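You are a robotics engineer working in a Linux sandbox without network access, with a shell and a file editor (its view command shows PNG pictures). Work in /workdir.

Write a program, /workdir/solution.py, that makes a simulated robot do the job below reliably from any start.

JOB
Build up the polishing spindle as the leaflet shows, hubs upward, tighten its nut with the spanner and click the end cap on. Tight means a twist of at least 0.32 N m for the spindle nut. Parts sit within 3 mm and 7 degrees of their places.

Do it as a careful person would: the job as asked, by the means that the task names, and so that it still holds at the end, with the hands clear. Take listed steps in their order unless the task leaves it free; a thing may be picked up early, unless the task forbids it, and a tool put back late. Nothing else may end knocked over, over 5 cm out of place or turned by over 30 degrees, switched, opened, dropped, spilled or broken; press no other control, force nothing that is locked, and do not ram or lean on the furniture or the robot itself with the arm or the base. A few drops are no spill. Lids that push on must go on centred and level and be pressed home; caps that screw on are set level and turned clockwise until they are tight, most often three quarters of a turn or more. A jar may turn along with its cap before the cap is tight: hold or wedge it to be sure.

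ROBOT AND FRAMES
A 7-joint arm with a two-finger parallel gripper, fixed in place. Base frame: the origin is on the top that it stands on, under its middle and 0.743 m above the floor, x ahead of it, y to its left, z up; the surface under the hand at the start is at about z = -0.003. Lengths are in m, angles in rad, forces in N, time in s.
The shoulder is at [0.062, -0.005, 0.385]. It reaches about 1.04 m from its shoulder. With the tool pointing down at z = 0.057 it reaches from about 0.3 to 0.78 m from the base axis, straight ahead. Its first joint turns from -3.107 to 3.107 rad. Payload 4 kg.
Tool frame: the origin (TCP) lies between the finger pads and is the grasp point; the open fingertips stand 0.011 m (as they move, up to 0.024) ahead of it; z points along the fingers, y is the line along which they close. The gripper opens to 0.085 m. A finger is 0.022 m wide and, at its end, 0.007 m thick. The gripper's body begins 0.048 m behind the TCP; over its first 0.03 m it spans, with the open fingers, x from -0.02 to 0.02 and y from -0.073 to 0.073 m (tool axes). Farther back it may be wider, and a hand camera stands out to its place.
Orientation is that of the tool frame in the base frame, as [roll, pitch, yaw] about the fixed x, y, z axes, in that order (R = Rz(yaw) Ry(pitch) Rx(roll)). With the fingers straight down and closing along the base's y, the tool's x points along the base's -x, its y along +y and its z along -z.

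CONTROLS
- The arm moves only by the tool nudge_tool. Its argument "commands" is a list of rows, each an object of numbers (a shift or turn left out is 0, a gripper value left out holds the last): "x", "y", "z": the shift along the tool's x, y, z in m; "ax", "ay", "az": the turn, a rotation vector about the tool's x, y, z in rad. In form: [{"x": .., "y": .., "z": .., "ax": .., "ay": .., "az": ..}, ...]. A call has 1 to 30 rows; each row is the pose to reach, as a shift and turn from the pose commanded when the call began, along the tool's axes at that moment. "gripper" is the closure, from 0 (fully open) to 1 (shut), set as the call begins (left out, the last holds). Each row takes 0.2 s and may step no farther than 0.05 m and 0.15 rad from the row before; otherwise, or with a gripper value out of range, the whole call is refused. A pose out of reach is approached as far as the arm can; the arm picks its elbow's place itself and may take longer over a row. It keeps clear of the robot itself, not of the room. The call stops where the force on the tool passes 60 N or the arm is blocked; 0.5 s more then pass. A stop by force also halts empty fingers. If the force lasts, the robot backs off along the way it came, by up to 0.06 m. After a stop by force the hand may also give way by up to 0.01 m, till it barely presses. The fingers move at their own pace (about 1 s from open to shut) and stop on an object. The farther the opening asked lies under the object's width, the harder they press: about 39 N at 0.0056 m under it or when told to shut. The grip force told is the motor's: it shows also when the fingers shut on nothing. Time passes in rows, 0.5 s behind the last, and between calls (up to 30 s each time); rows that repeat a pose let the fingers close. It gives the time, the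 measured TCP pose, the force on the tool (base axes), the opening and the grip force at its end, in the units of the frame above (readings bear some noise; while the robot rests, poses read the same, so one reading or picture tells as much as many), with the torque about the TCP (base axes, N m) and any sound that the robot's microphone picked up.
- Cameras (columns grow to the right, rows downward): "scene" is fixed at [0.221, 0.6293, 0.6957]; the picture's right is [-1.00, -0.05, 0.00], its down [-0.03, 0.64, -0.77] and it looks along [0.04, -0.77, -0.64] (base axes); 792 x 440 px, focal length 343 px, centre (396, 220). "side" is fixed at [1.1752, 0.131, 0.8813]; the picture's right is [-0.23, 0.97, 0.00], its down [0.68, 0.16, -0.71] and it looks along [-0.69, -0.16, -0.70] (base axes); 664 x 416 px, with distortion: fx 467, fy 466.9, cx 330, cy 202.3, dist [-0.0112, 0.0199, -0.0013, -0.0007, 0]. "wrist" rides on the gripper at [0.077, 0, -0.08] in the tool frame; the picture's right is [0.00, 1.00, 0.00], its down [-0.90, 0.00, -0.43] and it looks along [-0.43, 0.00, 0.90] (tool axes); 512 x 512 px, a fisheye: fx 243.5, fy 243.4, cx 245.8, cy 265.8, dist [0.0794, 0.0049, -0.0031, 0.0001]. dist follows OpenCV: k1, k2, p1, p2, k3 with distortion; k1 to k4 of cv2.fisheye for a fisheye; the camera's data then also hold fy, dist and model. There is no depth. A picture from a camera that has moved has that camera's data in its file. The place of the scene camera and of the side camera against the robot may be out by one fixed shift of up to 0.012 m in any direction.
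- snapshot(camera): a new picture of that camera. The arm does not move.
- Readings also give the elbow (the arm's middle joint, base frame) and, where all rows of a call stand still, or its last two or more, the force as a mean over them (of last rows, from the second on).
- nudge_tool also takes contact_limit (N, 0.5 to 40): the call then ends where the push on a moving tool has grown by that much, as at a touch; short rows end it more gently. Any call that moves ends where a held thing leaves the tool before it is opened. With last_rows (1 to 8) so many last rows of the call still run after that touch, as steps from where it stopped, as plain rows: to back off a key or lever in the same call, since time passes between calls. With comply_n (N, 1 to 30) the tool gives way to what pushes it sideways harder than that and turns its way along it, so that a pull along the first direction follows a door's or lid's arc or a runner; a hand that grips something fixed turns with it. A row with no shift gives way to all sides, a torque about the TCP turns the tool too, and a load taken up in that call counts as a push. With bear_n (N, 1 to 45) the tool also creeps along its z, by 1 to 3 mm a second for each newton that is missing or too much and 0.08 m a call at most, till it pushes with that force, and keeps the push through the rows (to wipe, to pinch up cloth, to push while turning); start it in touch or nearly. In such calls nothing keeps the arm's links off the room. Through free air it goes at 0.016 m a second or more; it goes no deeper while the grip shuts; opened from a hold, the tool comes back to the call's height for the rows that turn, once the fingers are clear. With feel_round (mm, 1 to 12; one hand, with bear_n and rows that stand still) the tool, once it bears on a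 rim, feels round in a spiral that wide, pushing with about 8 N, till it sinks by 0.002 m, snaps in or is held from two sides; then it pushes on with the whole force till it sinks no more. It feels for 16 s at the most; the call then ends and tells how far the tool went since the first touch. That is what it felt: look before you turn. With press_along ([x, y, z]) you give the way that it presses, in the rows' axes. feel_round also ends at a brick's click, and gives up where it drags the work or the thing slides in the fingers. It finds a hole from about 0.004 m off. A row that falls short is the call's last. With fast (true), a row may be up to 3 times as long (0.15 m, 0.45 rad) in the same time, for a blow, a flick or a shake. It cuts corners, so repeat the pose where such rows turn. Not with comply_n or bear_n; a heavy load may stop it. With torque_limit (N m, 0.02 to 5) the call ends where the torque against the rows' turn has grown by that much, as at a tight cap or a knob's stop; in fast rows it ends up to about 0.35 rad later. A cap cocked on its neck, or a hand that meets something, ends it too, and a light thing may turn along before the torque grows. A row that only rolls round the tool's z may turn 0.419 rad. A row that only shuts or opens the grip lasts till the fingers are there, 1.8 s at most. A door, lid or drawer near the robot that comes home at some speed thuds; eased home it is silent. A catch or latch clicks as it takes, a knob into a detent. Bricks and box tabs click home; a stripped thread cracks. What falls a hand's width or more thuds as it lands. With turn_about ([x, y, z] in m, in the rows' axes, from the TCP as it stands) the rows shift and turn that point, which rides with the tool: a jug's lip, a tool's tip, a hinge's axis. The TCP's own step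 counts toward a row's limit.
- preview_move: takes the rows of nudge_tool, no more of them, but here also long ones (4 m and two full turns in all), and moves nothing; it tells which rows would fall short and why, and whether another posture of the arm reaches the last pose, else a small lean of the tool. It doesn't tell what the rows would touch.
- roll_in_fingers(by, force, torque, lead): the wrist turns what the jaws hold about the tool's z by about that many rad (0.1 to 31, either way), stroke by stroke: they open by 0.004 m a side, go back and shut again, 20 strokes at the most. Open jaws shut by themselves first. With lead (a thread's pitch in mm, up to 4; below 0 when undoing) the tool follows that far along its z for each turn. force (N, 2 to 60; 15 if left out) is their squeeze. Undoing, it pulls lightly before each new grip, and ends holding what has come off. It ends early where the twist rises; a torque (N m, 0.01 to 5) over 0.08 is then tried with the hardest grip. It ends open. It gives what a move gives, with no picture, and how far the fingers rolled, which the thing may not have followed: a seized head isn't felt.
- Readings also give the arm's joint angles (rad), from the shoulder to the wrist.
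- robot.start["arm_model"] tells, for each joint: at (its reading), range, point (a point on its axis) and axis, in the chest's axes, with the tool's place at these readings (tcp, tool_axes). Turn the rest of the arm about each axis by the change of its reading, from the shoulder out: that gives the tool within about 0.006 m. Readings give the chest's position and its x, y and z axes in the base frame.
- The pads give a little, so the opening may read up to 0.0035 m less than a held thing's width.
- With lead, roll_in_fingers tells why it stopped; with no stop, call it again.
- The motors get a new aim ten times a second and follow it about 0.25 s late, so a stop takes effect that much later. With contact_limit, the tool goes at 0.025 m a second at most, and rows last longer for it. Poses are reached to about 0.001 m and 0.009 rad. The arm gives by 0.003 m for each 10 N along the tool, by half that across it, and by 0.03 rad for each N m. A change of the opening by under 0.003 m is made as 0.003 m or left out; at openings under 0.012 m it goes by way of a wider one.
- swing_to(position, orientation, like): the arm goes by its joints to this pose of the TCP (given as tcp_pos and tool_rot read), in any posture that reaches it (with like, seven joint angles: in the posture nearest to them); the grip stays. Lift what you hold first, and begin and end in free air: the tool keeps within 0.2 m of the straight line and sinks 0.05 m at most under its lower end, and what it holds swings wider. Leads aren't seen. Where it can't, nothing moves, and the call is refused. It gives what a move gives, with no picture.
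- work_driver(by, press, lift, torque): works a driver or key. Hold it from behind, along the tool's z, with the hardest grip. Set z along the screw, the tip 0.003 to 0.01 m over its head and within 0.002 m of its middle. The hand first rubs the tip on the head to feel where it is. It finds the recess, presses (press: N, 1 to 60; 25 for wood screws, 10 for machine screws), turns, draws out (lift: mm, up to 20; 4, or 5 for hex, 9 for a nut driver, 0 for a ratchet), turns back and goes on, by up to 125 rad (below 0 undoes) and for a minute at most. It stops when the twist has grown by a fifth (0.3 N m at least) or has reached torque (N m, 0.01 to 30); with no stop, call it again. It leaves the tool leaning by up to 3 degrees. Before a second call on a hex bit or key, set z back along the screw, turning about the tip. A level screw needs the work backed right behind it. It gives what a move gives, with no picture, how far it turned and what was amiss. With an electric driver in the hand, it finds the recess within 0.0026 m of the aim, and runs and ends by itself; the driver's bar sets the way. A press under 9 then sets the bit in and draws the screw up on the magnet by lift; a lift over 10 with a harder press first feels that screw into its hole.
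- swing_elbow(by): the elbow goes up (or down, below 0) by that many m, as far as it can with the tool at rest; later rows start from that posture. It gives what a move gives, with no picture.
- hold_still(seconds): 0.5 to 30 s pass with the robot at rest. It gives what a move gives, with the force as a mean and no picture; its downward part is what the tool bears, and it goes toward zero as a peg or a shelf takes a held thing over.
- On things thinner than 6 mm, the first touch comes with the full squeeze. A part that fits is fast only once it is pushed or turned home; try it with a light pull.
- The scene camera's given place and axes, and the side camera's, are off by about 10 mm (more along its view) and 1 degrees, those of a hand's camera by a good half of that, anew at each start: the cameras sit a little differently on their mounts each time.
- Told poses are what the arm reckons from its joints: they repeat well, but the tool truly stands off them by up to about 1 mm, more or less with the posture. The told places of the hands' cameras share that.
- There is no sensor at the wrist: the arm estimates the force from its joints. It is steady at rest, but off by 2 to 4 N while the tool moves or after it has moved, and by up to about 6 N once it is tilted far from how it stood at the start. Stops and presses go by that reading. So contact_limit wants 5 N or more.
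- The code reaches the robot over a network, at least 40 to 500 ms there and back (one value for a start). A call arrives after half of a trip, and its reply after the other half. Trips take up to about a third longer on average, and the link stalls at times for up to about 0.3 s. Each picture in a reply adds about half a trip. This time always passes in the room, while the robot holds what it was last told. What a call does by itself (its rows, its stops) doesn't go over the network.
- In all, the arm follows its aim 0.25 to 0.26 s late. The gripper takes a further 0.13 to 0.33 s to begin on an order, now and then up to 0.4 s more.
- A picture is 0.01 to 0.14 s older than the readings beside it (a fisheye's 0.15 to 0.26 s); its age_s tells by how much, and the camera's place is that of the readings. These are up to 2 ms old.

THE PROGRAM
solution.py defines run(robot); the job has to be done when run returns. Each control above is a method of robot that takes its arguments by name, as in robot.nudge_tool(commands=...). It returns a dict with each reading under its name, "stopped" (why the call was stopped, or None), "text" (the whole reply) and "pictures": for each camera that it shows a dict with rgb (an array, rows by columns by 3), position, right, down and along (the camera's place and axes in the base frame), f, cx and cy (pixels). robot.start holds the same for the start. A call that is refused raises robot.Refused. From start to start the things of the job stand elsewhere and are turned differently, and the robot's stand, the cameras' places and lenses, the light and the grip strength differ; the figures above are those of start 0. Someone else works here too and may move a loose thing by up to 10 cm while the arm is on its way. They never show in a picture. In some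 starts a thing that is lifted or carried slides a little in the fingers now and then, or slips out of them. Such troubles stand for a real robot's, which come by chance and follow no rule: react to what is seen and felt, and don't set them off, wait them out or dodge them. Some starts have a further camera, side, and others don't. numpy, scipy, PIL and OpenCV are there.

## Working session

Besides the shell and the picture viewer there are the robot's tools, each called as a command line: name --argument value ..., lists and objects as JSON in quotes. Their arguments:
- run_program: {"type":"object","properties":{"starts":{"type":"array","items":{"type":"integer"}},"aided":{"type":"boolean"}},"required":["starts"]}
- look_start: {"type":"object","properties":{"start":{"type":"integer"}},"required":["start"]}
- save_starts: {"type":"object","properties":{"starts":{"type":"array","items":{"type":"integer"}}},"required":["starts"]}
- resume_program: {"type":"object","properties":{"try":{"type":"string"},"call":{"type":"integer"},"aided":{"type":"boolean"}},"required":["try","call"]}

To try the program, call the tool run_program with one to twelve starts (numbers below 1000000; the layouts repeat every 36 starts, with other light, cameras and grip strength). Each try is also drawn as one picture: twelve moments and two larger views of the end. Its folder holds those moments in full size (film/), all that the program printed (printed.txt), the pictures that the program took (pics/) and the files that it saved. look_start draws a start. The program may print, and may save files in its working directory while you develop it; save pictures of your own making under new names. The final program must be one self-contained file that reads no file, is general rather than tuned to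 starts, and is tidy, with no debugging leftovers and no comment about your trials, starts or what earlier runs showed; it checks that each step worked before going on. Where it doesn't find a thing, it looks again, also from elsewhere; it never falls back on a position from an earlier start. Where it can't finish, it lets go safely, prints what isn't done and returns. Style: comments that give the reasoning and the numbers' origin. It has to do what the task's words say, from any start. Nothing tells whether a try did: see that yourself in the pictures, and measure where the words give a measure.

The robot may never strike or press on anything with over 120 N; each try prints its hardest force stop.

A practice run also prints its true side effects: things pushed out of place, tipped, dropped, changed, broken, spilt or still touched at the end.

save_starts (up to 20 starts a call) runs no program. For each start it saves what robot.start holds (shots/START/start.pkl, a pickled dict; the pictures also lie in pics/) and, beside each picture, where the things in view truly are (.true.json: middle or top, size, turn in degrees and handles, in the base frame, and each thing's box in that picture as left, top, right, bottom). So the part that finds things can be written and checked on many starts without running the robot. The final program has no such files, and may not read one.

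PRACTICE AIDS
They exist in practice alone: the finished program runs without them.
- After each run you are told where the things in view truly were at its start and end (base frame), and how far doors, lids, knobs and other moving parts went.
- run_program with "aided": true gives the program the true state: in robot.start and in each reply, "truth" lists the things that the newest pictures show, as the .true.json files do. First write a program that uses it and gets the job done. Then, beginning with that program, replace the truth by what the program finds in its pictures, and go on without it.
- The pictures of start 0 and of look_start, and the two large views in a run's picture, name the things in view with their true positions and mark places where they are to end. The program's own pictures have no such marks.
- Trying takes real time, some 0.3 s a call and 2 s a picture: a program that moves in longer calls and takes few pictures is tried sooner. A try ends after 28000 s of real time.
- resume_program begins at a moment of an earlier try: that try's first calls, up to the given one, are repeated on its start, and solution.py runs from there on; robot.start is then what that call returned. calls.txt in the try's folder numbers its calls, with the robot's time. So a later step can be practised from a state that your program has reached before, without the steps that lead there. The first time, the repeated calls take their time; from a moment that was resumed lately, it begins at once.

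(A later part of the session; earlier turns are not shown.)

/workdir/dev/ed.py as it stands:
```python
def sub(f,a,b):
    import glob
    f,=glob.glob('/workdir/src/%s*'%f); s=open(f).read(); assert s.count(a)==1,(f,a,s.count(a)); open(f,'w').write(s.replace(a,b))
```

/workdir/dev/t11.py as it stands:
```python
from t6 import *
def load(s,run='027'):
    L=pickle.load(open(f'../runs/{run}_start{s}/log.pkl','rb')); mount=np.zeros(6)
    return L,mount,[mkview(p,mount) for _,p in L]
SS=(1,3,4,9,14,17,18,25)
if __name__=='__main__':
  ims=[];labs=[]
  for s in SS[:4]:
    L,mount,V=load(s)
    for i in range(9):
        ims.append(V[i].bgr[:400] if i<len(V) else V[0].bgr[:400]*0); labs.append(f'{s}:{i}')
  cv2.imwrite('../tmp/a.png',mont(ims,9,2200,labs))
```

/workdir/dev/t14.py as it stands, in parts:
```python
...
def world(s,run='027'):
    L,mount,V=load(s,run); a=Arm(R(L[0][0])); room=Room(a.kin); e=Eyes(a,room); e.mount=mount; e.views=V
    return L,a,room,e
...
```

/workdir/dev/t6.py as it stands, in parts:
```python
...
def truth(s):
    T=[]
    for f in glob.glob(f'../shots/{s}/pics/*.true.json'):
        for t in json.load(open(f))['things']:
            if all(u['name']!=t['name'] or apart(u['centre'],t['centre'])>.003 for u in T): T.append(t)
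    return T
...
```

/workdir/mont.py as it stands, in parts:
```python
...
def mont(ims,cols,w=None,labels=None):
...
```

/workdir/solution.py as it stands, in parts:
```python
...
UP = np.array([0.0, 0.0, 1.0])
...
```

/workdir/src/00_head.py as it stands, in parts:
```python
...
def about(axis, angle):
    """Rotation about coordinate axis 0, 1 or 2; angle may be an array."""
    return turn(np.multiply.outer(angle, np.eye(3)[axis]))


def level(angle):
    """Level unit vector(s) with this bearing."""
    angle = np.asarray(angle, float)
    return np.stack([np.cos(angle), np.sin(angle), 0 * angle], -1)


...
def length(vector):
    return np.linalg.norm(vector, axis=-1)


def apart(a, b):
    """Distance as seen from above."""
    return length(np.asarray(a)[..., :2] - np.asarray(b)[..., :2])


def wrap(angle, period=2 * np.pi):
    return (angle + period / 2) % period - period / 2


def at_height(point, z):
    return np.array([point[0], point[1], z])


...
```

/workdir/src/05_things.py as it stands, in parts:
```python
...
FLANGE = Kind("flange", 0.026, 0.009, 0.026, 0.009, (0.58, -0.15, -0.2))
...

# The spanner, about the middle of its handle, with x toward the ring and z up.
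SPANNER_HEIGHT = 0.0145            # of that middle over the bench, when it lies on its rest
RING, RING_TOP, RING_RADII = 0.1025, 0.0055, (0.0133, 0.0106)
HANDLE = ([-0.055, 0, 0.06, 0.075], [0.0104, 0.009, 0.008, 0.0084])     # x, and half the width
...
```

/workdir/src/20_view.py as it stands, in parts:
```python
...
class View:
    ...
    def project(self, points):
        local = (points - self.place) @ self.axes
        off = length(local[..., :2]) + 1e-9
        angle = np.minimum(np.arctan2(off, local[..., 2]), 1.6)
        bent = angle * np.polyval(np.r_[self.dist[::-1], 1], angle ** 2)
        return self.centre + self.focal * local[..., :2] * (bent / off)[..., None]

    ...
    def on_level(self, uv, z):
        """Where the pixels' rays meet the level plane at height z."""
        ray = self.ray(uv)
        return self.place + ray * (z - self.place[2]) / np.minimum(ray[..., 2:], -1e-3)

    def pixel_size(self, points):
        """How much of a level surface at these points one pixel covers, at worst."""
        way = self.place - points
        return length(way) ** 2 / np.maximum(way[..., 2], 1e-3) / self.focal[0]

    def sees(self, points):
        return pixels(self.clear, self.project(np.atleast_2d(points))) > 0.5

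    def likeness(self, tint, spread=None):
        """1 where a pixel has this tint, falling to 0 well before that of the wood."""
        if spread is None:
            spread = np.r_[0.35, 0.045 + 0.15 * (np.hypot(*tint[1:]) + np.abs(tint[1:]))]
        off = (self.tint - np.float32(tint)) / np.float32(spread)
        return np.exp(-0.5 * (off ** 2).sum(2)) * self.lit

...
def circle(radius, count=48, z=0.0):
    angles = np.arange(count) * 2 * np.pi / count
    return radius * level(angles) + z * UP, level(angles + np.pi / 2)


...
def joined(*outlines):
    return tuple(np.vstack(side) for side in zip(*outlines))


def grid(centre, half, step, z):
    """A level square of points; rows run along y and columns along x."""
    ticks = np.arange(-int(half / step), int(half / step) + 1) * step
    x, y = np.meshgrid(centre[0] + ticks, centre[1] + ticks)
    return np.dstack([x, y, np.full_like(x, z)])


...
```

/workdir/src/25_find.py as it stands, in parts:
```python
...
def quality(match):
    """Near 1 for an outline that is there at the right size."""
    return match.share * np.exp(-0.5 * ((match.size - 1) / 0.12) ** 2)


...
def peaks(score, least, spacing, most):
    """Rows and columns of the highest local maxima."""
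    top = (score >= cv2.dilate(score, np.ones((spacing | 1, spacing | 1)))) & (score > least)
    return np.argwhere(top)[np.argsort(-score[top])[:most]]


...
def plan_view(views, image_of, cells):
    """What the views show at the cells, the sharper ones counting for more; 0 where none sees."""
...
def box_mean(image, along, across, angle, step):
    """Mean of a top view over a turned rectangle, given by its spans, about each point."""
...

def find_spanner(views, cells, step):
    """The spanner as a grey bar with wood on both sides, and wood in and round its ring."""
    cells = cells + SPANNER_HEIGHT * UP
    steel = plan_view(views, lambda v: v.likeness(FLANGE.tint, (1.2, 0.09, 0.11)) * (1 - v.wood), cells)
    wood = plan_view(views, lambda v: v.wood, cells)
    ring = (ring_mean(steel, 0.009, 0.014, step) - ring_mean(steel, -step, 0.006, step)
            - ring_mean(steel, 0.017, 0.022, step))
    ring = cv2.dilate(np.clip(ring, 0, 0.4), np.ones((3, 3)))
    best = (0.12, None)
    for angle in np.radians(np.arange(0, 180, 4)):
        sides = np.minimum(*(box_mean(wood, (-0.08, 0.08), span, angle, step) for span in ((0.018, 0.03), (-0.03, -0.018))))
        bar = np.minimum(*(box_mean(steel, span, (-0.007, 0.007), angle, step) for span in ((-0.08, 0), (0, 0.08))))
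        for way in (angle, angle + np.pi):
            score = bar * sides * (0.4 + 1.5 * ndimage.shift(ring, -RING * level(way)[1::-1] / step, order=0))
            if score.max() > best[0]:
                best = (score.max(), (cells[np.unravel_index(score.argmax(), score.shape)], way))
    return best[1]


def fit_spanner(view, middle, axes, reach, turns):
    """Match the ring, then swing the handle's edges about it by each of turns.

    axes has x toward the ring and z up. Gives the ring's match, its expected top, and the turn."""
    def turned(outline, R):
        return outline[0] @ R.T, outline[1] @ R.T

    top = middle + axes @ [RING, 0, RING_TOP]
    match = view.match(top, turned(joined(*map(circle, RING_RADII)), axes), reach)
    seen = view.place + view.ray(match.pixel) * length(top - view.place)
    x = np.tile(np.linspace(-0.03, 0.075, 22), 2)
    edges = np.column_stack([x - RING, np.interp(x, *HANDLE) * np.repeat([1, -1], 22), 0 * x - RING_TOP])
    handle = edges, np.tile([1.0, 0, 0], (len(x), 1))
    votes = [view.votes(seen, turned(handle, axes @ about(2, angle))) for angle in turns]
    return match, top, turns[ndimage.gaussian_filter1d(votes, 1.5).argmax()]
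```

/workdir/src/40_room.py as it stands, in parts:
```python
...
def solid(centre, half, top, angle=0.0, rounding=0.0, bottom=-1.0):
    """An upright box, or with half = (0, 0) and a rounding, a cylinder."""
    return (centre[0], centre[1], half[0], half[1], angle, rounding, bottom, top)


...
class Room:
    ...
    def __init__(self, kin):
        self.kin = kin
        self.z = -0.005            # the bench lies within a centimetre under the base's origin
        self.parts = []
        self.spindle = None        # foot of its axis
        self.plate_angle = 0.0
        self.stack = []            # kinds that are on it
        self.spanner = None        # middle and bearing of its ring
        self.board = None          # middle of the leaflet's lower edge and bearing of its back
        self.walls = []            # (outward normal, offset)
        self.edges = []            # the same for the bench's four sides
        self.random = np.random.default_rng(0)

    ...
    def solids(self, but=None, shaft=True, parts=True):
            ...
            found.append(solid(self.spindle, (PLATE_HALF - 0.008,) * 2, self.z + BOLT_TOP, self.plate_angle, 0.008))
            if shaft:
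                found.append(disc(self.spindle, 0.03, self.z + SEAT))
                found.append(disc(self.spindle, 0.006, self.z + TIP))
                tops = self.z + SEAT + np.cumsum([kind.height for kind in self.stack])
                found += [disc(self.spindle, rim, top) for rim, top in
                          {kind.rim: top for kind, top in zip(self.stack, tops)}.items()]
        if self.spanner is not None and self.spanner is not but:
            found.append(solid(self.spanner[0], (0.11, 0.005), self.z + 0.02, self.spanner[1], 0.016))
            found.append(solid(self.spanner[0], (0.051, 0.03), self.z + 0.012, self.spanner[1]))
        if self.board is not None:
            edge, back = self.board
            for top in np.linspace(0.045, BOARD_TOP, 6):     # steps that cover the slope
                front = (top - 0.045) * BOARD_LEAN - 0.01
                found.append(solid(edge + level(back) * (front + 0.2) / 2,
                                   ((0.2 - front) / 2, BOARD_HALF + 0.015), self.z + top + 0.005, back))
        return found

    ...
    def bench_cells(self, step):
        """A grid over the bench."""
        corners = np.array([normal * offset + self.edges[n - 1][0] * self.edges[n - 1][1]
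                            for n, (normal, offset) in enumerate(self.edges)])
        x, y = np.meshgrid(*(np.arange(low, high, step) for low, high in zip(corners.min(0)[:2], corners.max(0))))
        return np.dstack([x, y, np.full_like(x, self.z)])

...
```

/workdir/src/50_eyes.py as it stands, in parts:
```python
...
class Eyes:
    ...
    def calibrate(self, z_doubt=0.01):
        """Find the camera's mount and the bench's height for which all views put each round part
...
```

View /workdir/tmp/a.png

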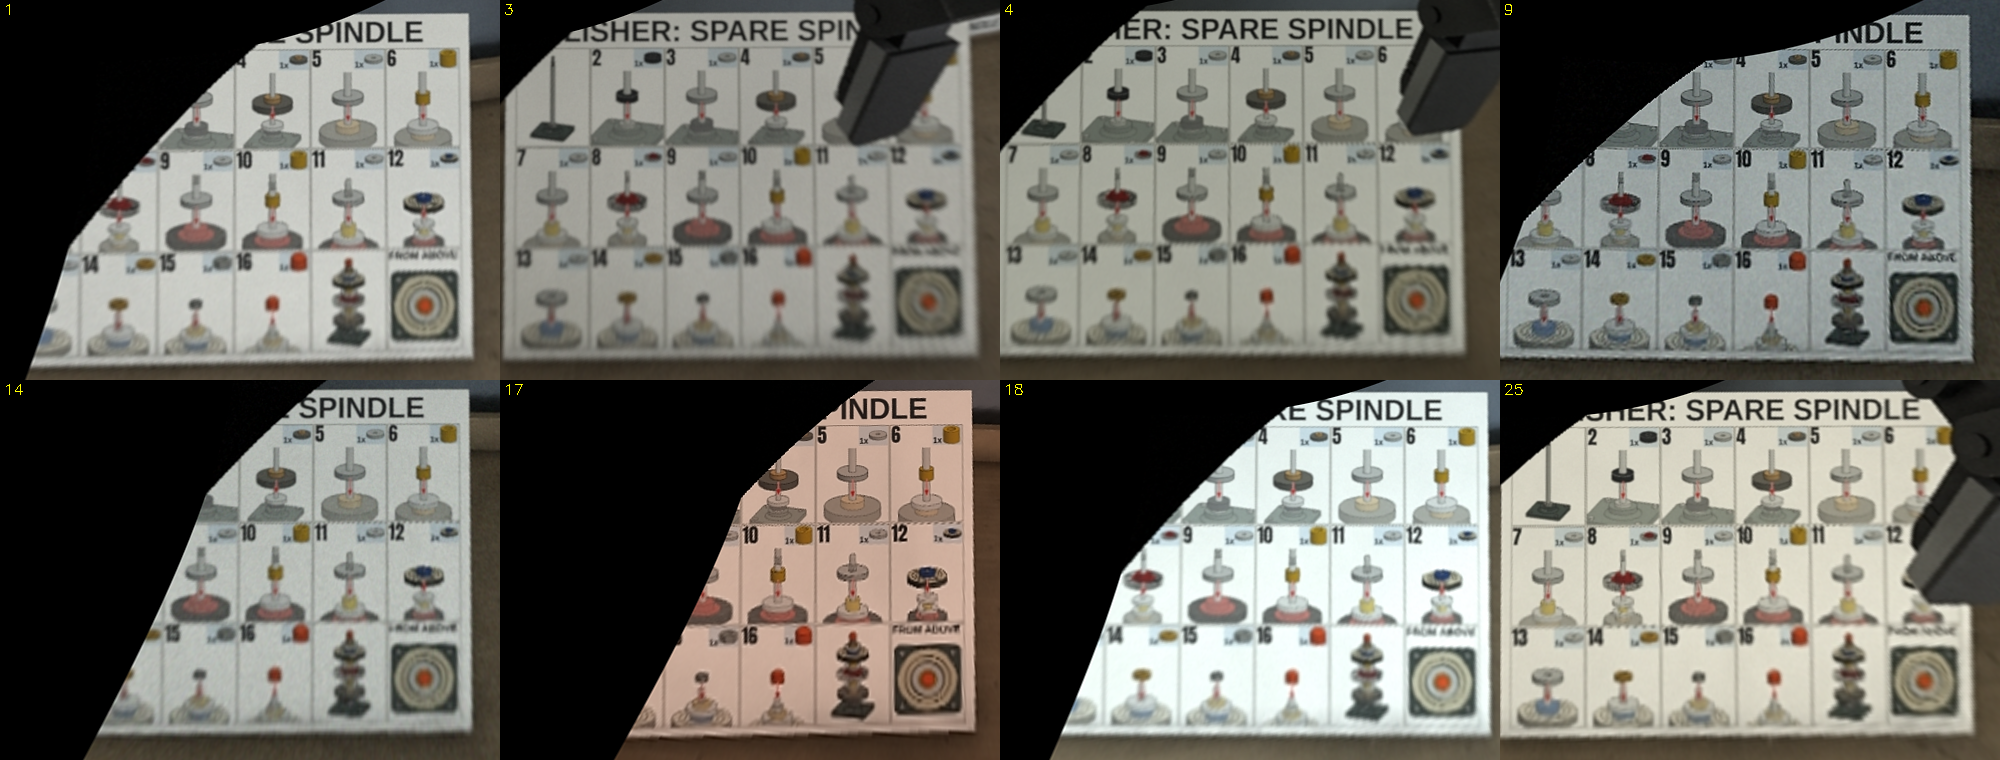

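```bash
cd /workdir/dev; cat > t15.py <<'E'
from t14 import *
def strip(v,c,ang,half=(.135,.05),step=.0005):
    x,y=np.meshgrid(np.arange(-half[0],half[0],step),np.arange(half[1],-half[1],-step)); P=c+np.dstack([x,y,0*x])@about(2,ang).T
    return cv2.remap(v.bgr,v.project(P).astype(np.float32),None,cv2.INTER_CUBIC)
if __name__=='__main__':
  ims=[];labs=[]
  for s in SS:
    L,a,room,e=world(s); T=[t for t in truth(s) if t['name'] in KN]; room.z=np.mean([t['foot_top_z'][0] for t in T]); e.calibrate(.0001)
    sp=[t for r,_ in L for t in r['truth'] if t['name']=='spanner'][0]; c=at_height(sp['centre'],room.z+SPANNER_HEIGHT); an=np.radians(sp['yaw'])+np.pi
    pickle.dump((e.mount,room),open(f'../tmp/room{s}.pkl','wb'))
    for c,an in [(c,an)]+([room.spanner] if apart(c,room.spanner[0])>.03 else []):
        v=min((v for v in e.views if v.sees(c)[0]),key=lambda v:v.pixel_size(c)); ims.append(strip(v,c,an)); labs.append(f'{s} {v.pixel_size(c)*1e3:.1f}')
  cv2.imwrite('../tmp/a.png',mont(ims,3,1600,labs))
E
python t15.py
```

```text
(no output)
```

View /workdir/tmp/a.png

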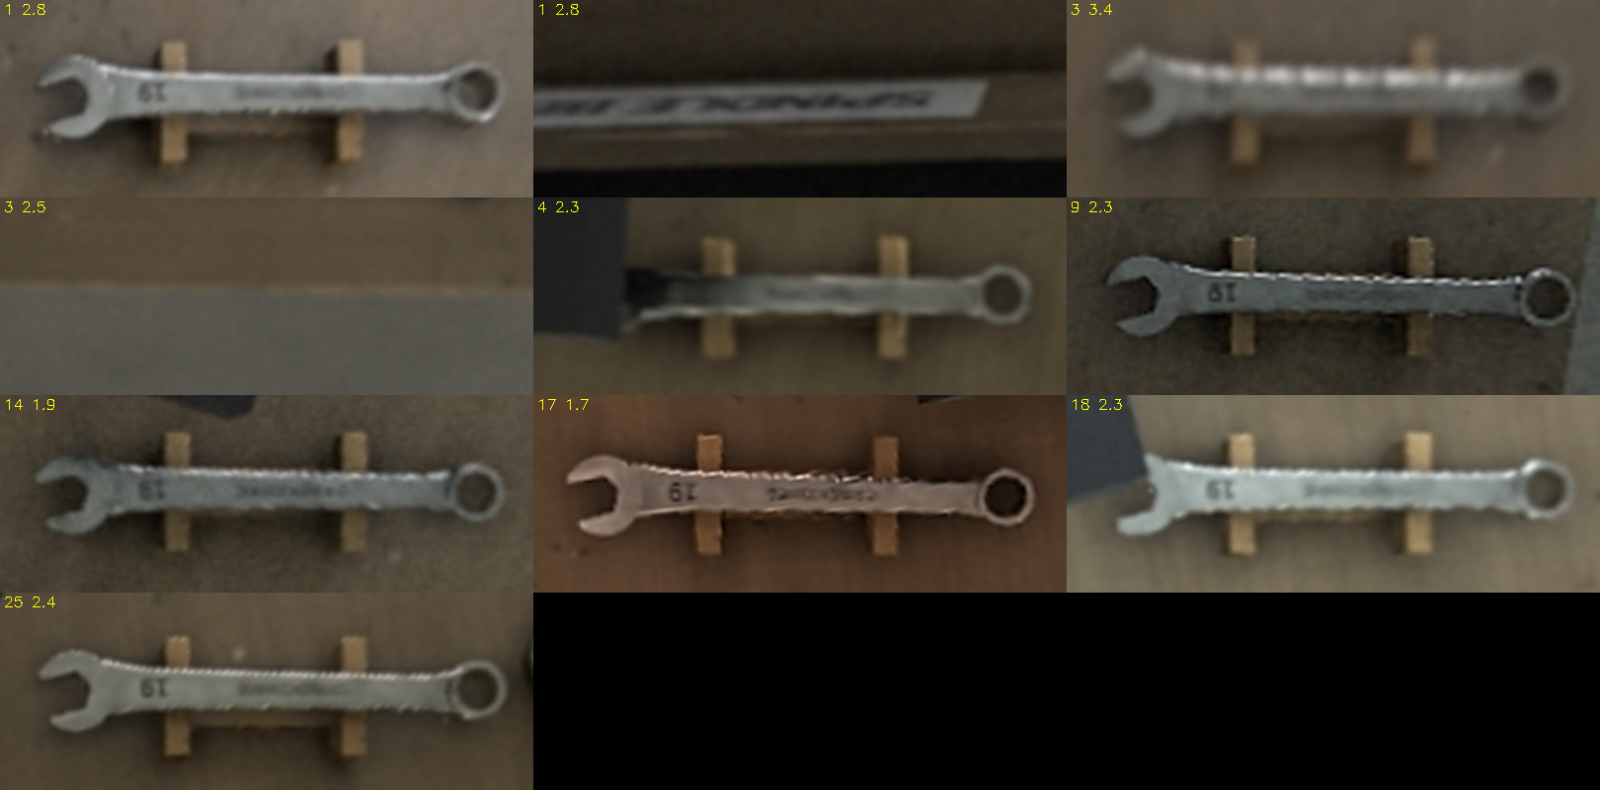

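```bash
cd /workdir/dev; python - <<'E'
s=open('../src/25_find.py').read()
i=s.index('def find_spanner('); j=s.index('def fit_spanner(')
s=s[:i]+'''def find_spanner(views, cells, step):
    """The spanner as a grey bar with wood on both sides and a ring at one end."""
    cells = cells + SPANNER_HEIGHT * UP
    steel = plan_view(views, lambda v: v.likeness(FLANGE.tint, (1.2, 0.09, 0.11)) * (1 - v.wood), cells)
    wood = plan_view(views, lambda v: v.wood, cells)
    angles = np.radians(np.arange(0, 180, 4))
    scores = np.array([
        np.minimum(*(box_mean(steel, span, (-0.007, 0.007), angle, step) for span in ((-0.09, 0), (0, 0.09))))
        * np.minimum(*(box_mean(wood, (-0.07, 0.07), span, angle, step) for span in ((0.018, 0.03), (-0.03, -0.018))))
        for angle in angles])
    best = (0.0, None)
    for row, column in peaks(scores.max(0), 0.08, int(0.06 / step), 12):
        bar = scores[:, row, column]
        for way in angles[bar.argmax()] + np.array([0, np.pi]):
            guess = Spanner(cells[row, column], way)
            ring = guess.middle + RING * level(way)
            for view in sorted((v for v in views if v.sees(ring)[0]), key=lambda v: v.pixel_size(ring))[:3]:
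                spanner, fit = place_spanner(view, guess, 0.022)
                if fit > 0.5 and fit * bar.max() ** 0.25 > best[0]:
                    best = (fit * bar.max() ** 0.25, spanner)
    return best[1]


def place_spanner(view, guess, reach):
    """Where the spanner lies, if that is near a guess, and how well it fits there."""
    match, top, change = fit_spanner(view, guess.middle, about(2, guess.way), reach, np.radians(np.arange(-8, 8, 0.25)))
    ring = at_height(view.on_level(match.pixel, top[2]), guess.middle[2])
    return Spanner(ring - RING * level(guess.way + change), guess.way + change), quality(match)


'''+s[j:]
open('../src/25_find.py','w').write(s)
from ed import sub
sub('05','''# The spanner, about the middle of its handle, with x toward the ring and z up.
''','''# The spanner, about the middle of its handle, with x toward the ring and z up.
Spanner = namedtuple("Spanner", "middle way")      # as it lies; way is the bearing of its ring
''')
sub('40','''        self.spanner = None        # middle and bearing of its ring''','''        self.spanner = None''')
sub('40','''solid(self.spanner[0], (0.11, 0.005), self.z + 0.02, self.spanner[1], 0.016))
            found.append(solid(self.spanner[0], (0.051, 0.03), self.z + 0.012, self.spanner[1]))''','''solid(self.spanner.middle, (0.11, 0.005), self.z + 0.02, self.spanner.way, 0.016))
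            found.append(solid(self.spanner.middle, (0.051, 0.03), self.z + 0.012, self.spanner.way))''')
E
cat > t16.py <<'E'
from t14 import *
for s in SS:
    L,a,_,e=world(s); m,room=pickle.load(open(f'../tmp/room{s}.pkl','rb')); e.mount[:]=m
    sp=[t for r,_ in L for t in r['truth'] if t['name']=='spanner'][0]
    def er(f): return None if f is None else (*((f[0]-sp['centre'])[:2]*1e3).round().astype(int).tolist(),int(np.degrees(wrap(f[1]+np.pi-np.radians(sp['yaw']))).round()))
    t0=time.time(); f=find_spanner(e.views,room.bench_cells(.003),.003); print(s,round(time.time()-t0,1),er(f),[er(find_spanner([v],grid(sp['centre'],.25,.002,room.z),.002)) for v in e.views if v.sees(np.array(sp['centre']))[0]])
E
python t16.py
```

```text
1 3.5 None [None, None, None, None]
3 2.5 None [(-70, -51, 140), None, None, None]
4 2.8 None [None, None, None]
9 2.4 None [(-3, 0, -4), None, None]
14 2.4 None [None, None, None, None]
17 2.4 None [None, None, None, None, None, (1, 0, -180)]
18 2.8 None [None, None, None]
25 3.3 None [(247, -51, -132), None, None, None]
```

```bash
cd /workdir/dev; cat > t17.py <<'E'
from t15 import *
ims=[];labs=[]
for s in SS:
    L,a,_,e=world(s); m,room=pickle.load(open(f'../tmp/room{s}.pkl','rb')); e.mount[:]=m
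    sp=[t for r,_ in L for t in r['truth'] if t['name']=='spanner'][0]; c=at_height(sp['centre'],room.z+SPANNER_HEIGHT); an=np.radians(sp['yaw'])+np.pi
    top=c+RING*level(an)+RING_TOP*UP
    for v in sorted((v for v in e.views if v.sees(top)[0]),key=lambda v:v.pixel_size(top))[:2]:
        print(s,round(v.pixel_size(top)*1e3,1),[(round(float(m.size),2),round(float(m.share),2)) for o in (joined(circle(.0133),circle(.0106)),joined(circle(.0145),circle(.0095)),joined(circle(.015),circle(.009)),circle(.0095)) for m in [v.match(top,o,.02)]])
        ims.append(strip(v,top,an,(.02,.02),.0002)); labs.append(s)
cv2.imwrite('../tmp/a.png',mont(ims,8,1600,labs))
E
python t17.py
```

```text
1 3.4 [(1.02, 0.38), (1.05, 0.54), (1.06, 0.66), (1.01, 0.87)]
1 4.1 [(0.99, 0.46), (0.98, 0.48), (1.02, 0.56), (0.95, 0.9)]
3 3.6 [(0.96, 0.42), (0.97, 0.33), (1.01, 0.33), (0.85, 0.87)]
3 5.3 [(0.75, 0.65), (0.82, 0.49), (0.93, 0.41), (0.88, 0.81)]
4 2.1 [(0.94, 0.42), (1.03, 0.78), (1.03, 0.8), (1.0, 0.95)]
4 3.2 [(0.95, 0.43), (1.03, 0.64), (1.03, 0.81), (0.96, 0.98)]
9 3.0 [(0.89, 0.5), (1.05, 0.7), (1.06, 0.57), (1.07, 0.93)]
9 3.3 [(0.93, 0.5), (1.03, 0.64), (1.02, 0.78), (0.95, 0.95)]
14 2.3 [(0.94, 0.38), (1.02, 0.8), (1.02, 0.71), (1.02, 0.95)]
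14 3.3 [(0.97, 0.39), (1.01, 0.68), (1.01, 0.84), (0.95, 0.98)]
17 2.0 [(0.95, 0.49), (1.02, 0.74), (1.0, 0.49), (1.06, 0.95)]
17 2.6 [(0.96, 0.45), (1.05, 0.55), (1.07, 0.42), (1.08, 0.8)]
18 2.7 [(0.99, 0.45), (1.02, 0.7), (1.02, 0.84), (0.96, 0.95)]
18 2.8 [(0.86, 0.48), (1.05, 0.62), (1.06, 0.69), (1.03, 0.96)]
25 2.8 [(0.94, 0.43), (1.04, 0.76), (1.04, 0.73), (1.03, 0.91)]
25 4.3 [(1.04, 0.48), (1.01, 0.49), (1.04, 0.62), (0.91, 0.92)]
```

View /workdir/tmp/a.png

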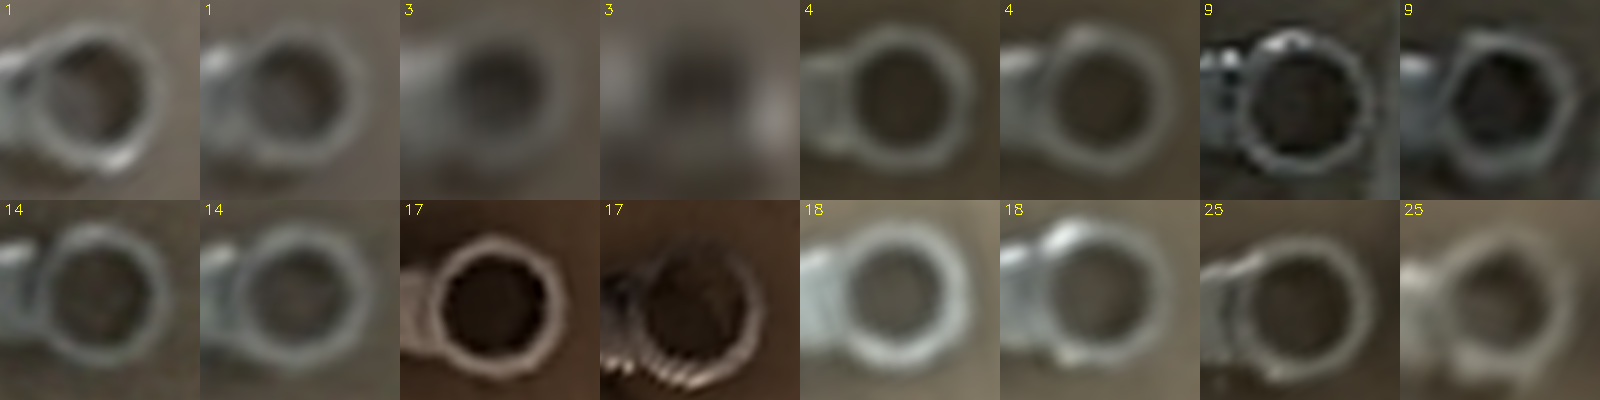

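```bash
cd /workdir/dev; python - <<'E'
from ed import sub
sub('05','RING, RING_TOP, RING_RADII = 0.1025, 0.0055, (0.0133, 0.0106)','RING, RING_TOP, RING_RADIUS, RING_WALL = 0.1025, 0.0055, 0.012, 0.0027')
sub('25','''    match = view.match(top, turned(joined(*map(circle, RING_RADII)), axes), reach)
''','''    wall = max(RING_WALL, 2.8 * length(top - view.place) / view.focal[0])     # blur makes it 2.8 pixels at least
    match = view.match(top, turned(joined(circle(RING_RADIUS + wall / 2), circle(RING_RADIUS - wall / 2)), axes), reach)
''')
E
python t16.py
```

```text
1 3.6 (-3, 2, -1) [(-3, 2, -1), (-4, 1, -1), (-4, 1, -1), None]
3 2.4 None [None, None, (-103, -102, 92), None]
4 2.9 (-1, 0, 0) [(-1, 0, 0), (-2, 0, -1), (-3, 0, -2)]
9 2.5 (-3, 0, -2) [(-3, 0, -2), None, None]
14 2.3 (-3, -1, -1) [(-3, -2, -2), None, (-3, -1, -1), None]
17 2.3 (-1, -1, -1) [(96, 163, 136), None, None, (-1, -1, -1), None, None]
18 2.7 (-3, 0, -1) [(-3, 0, -1), None, (-3, 0, -1)]
25 3.3 (-1, 1, -2) [(-2, 3, -2), None, None, None]
```

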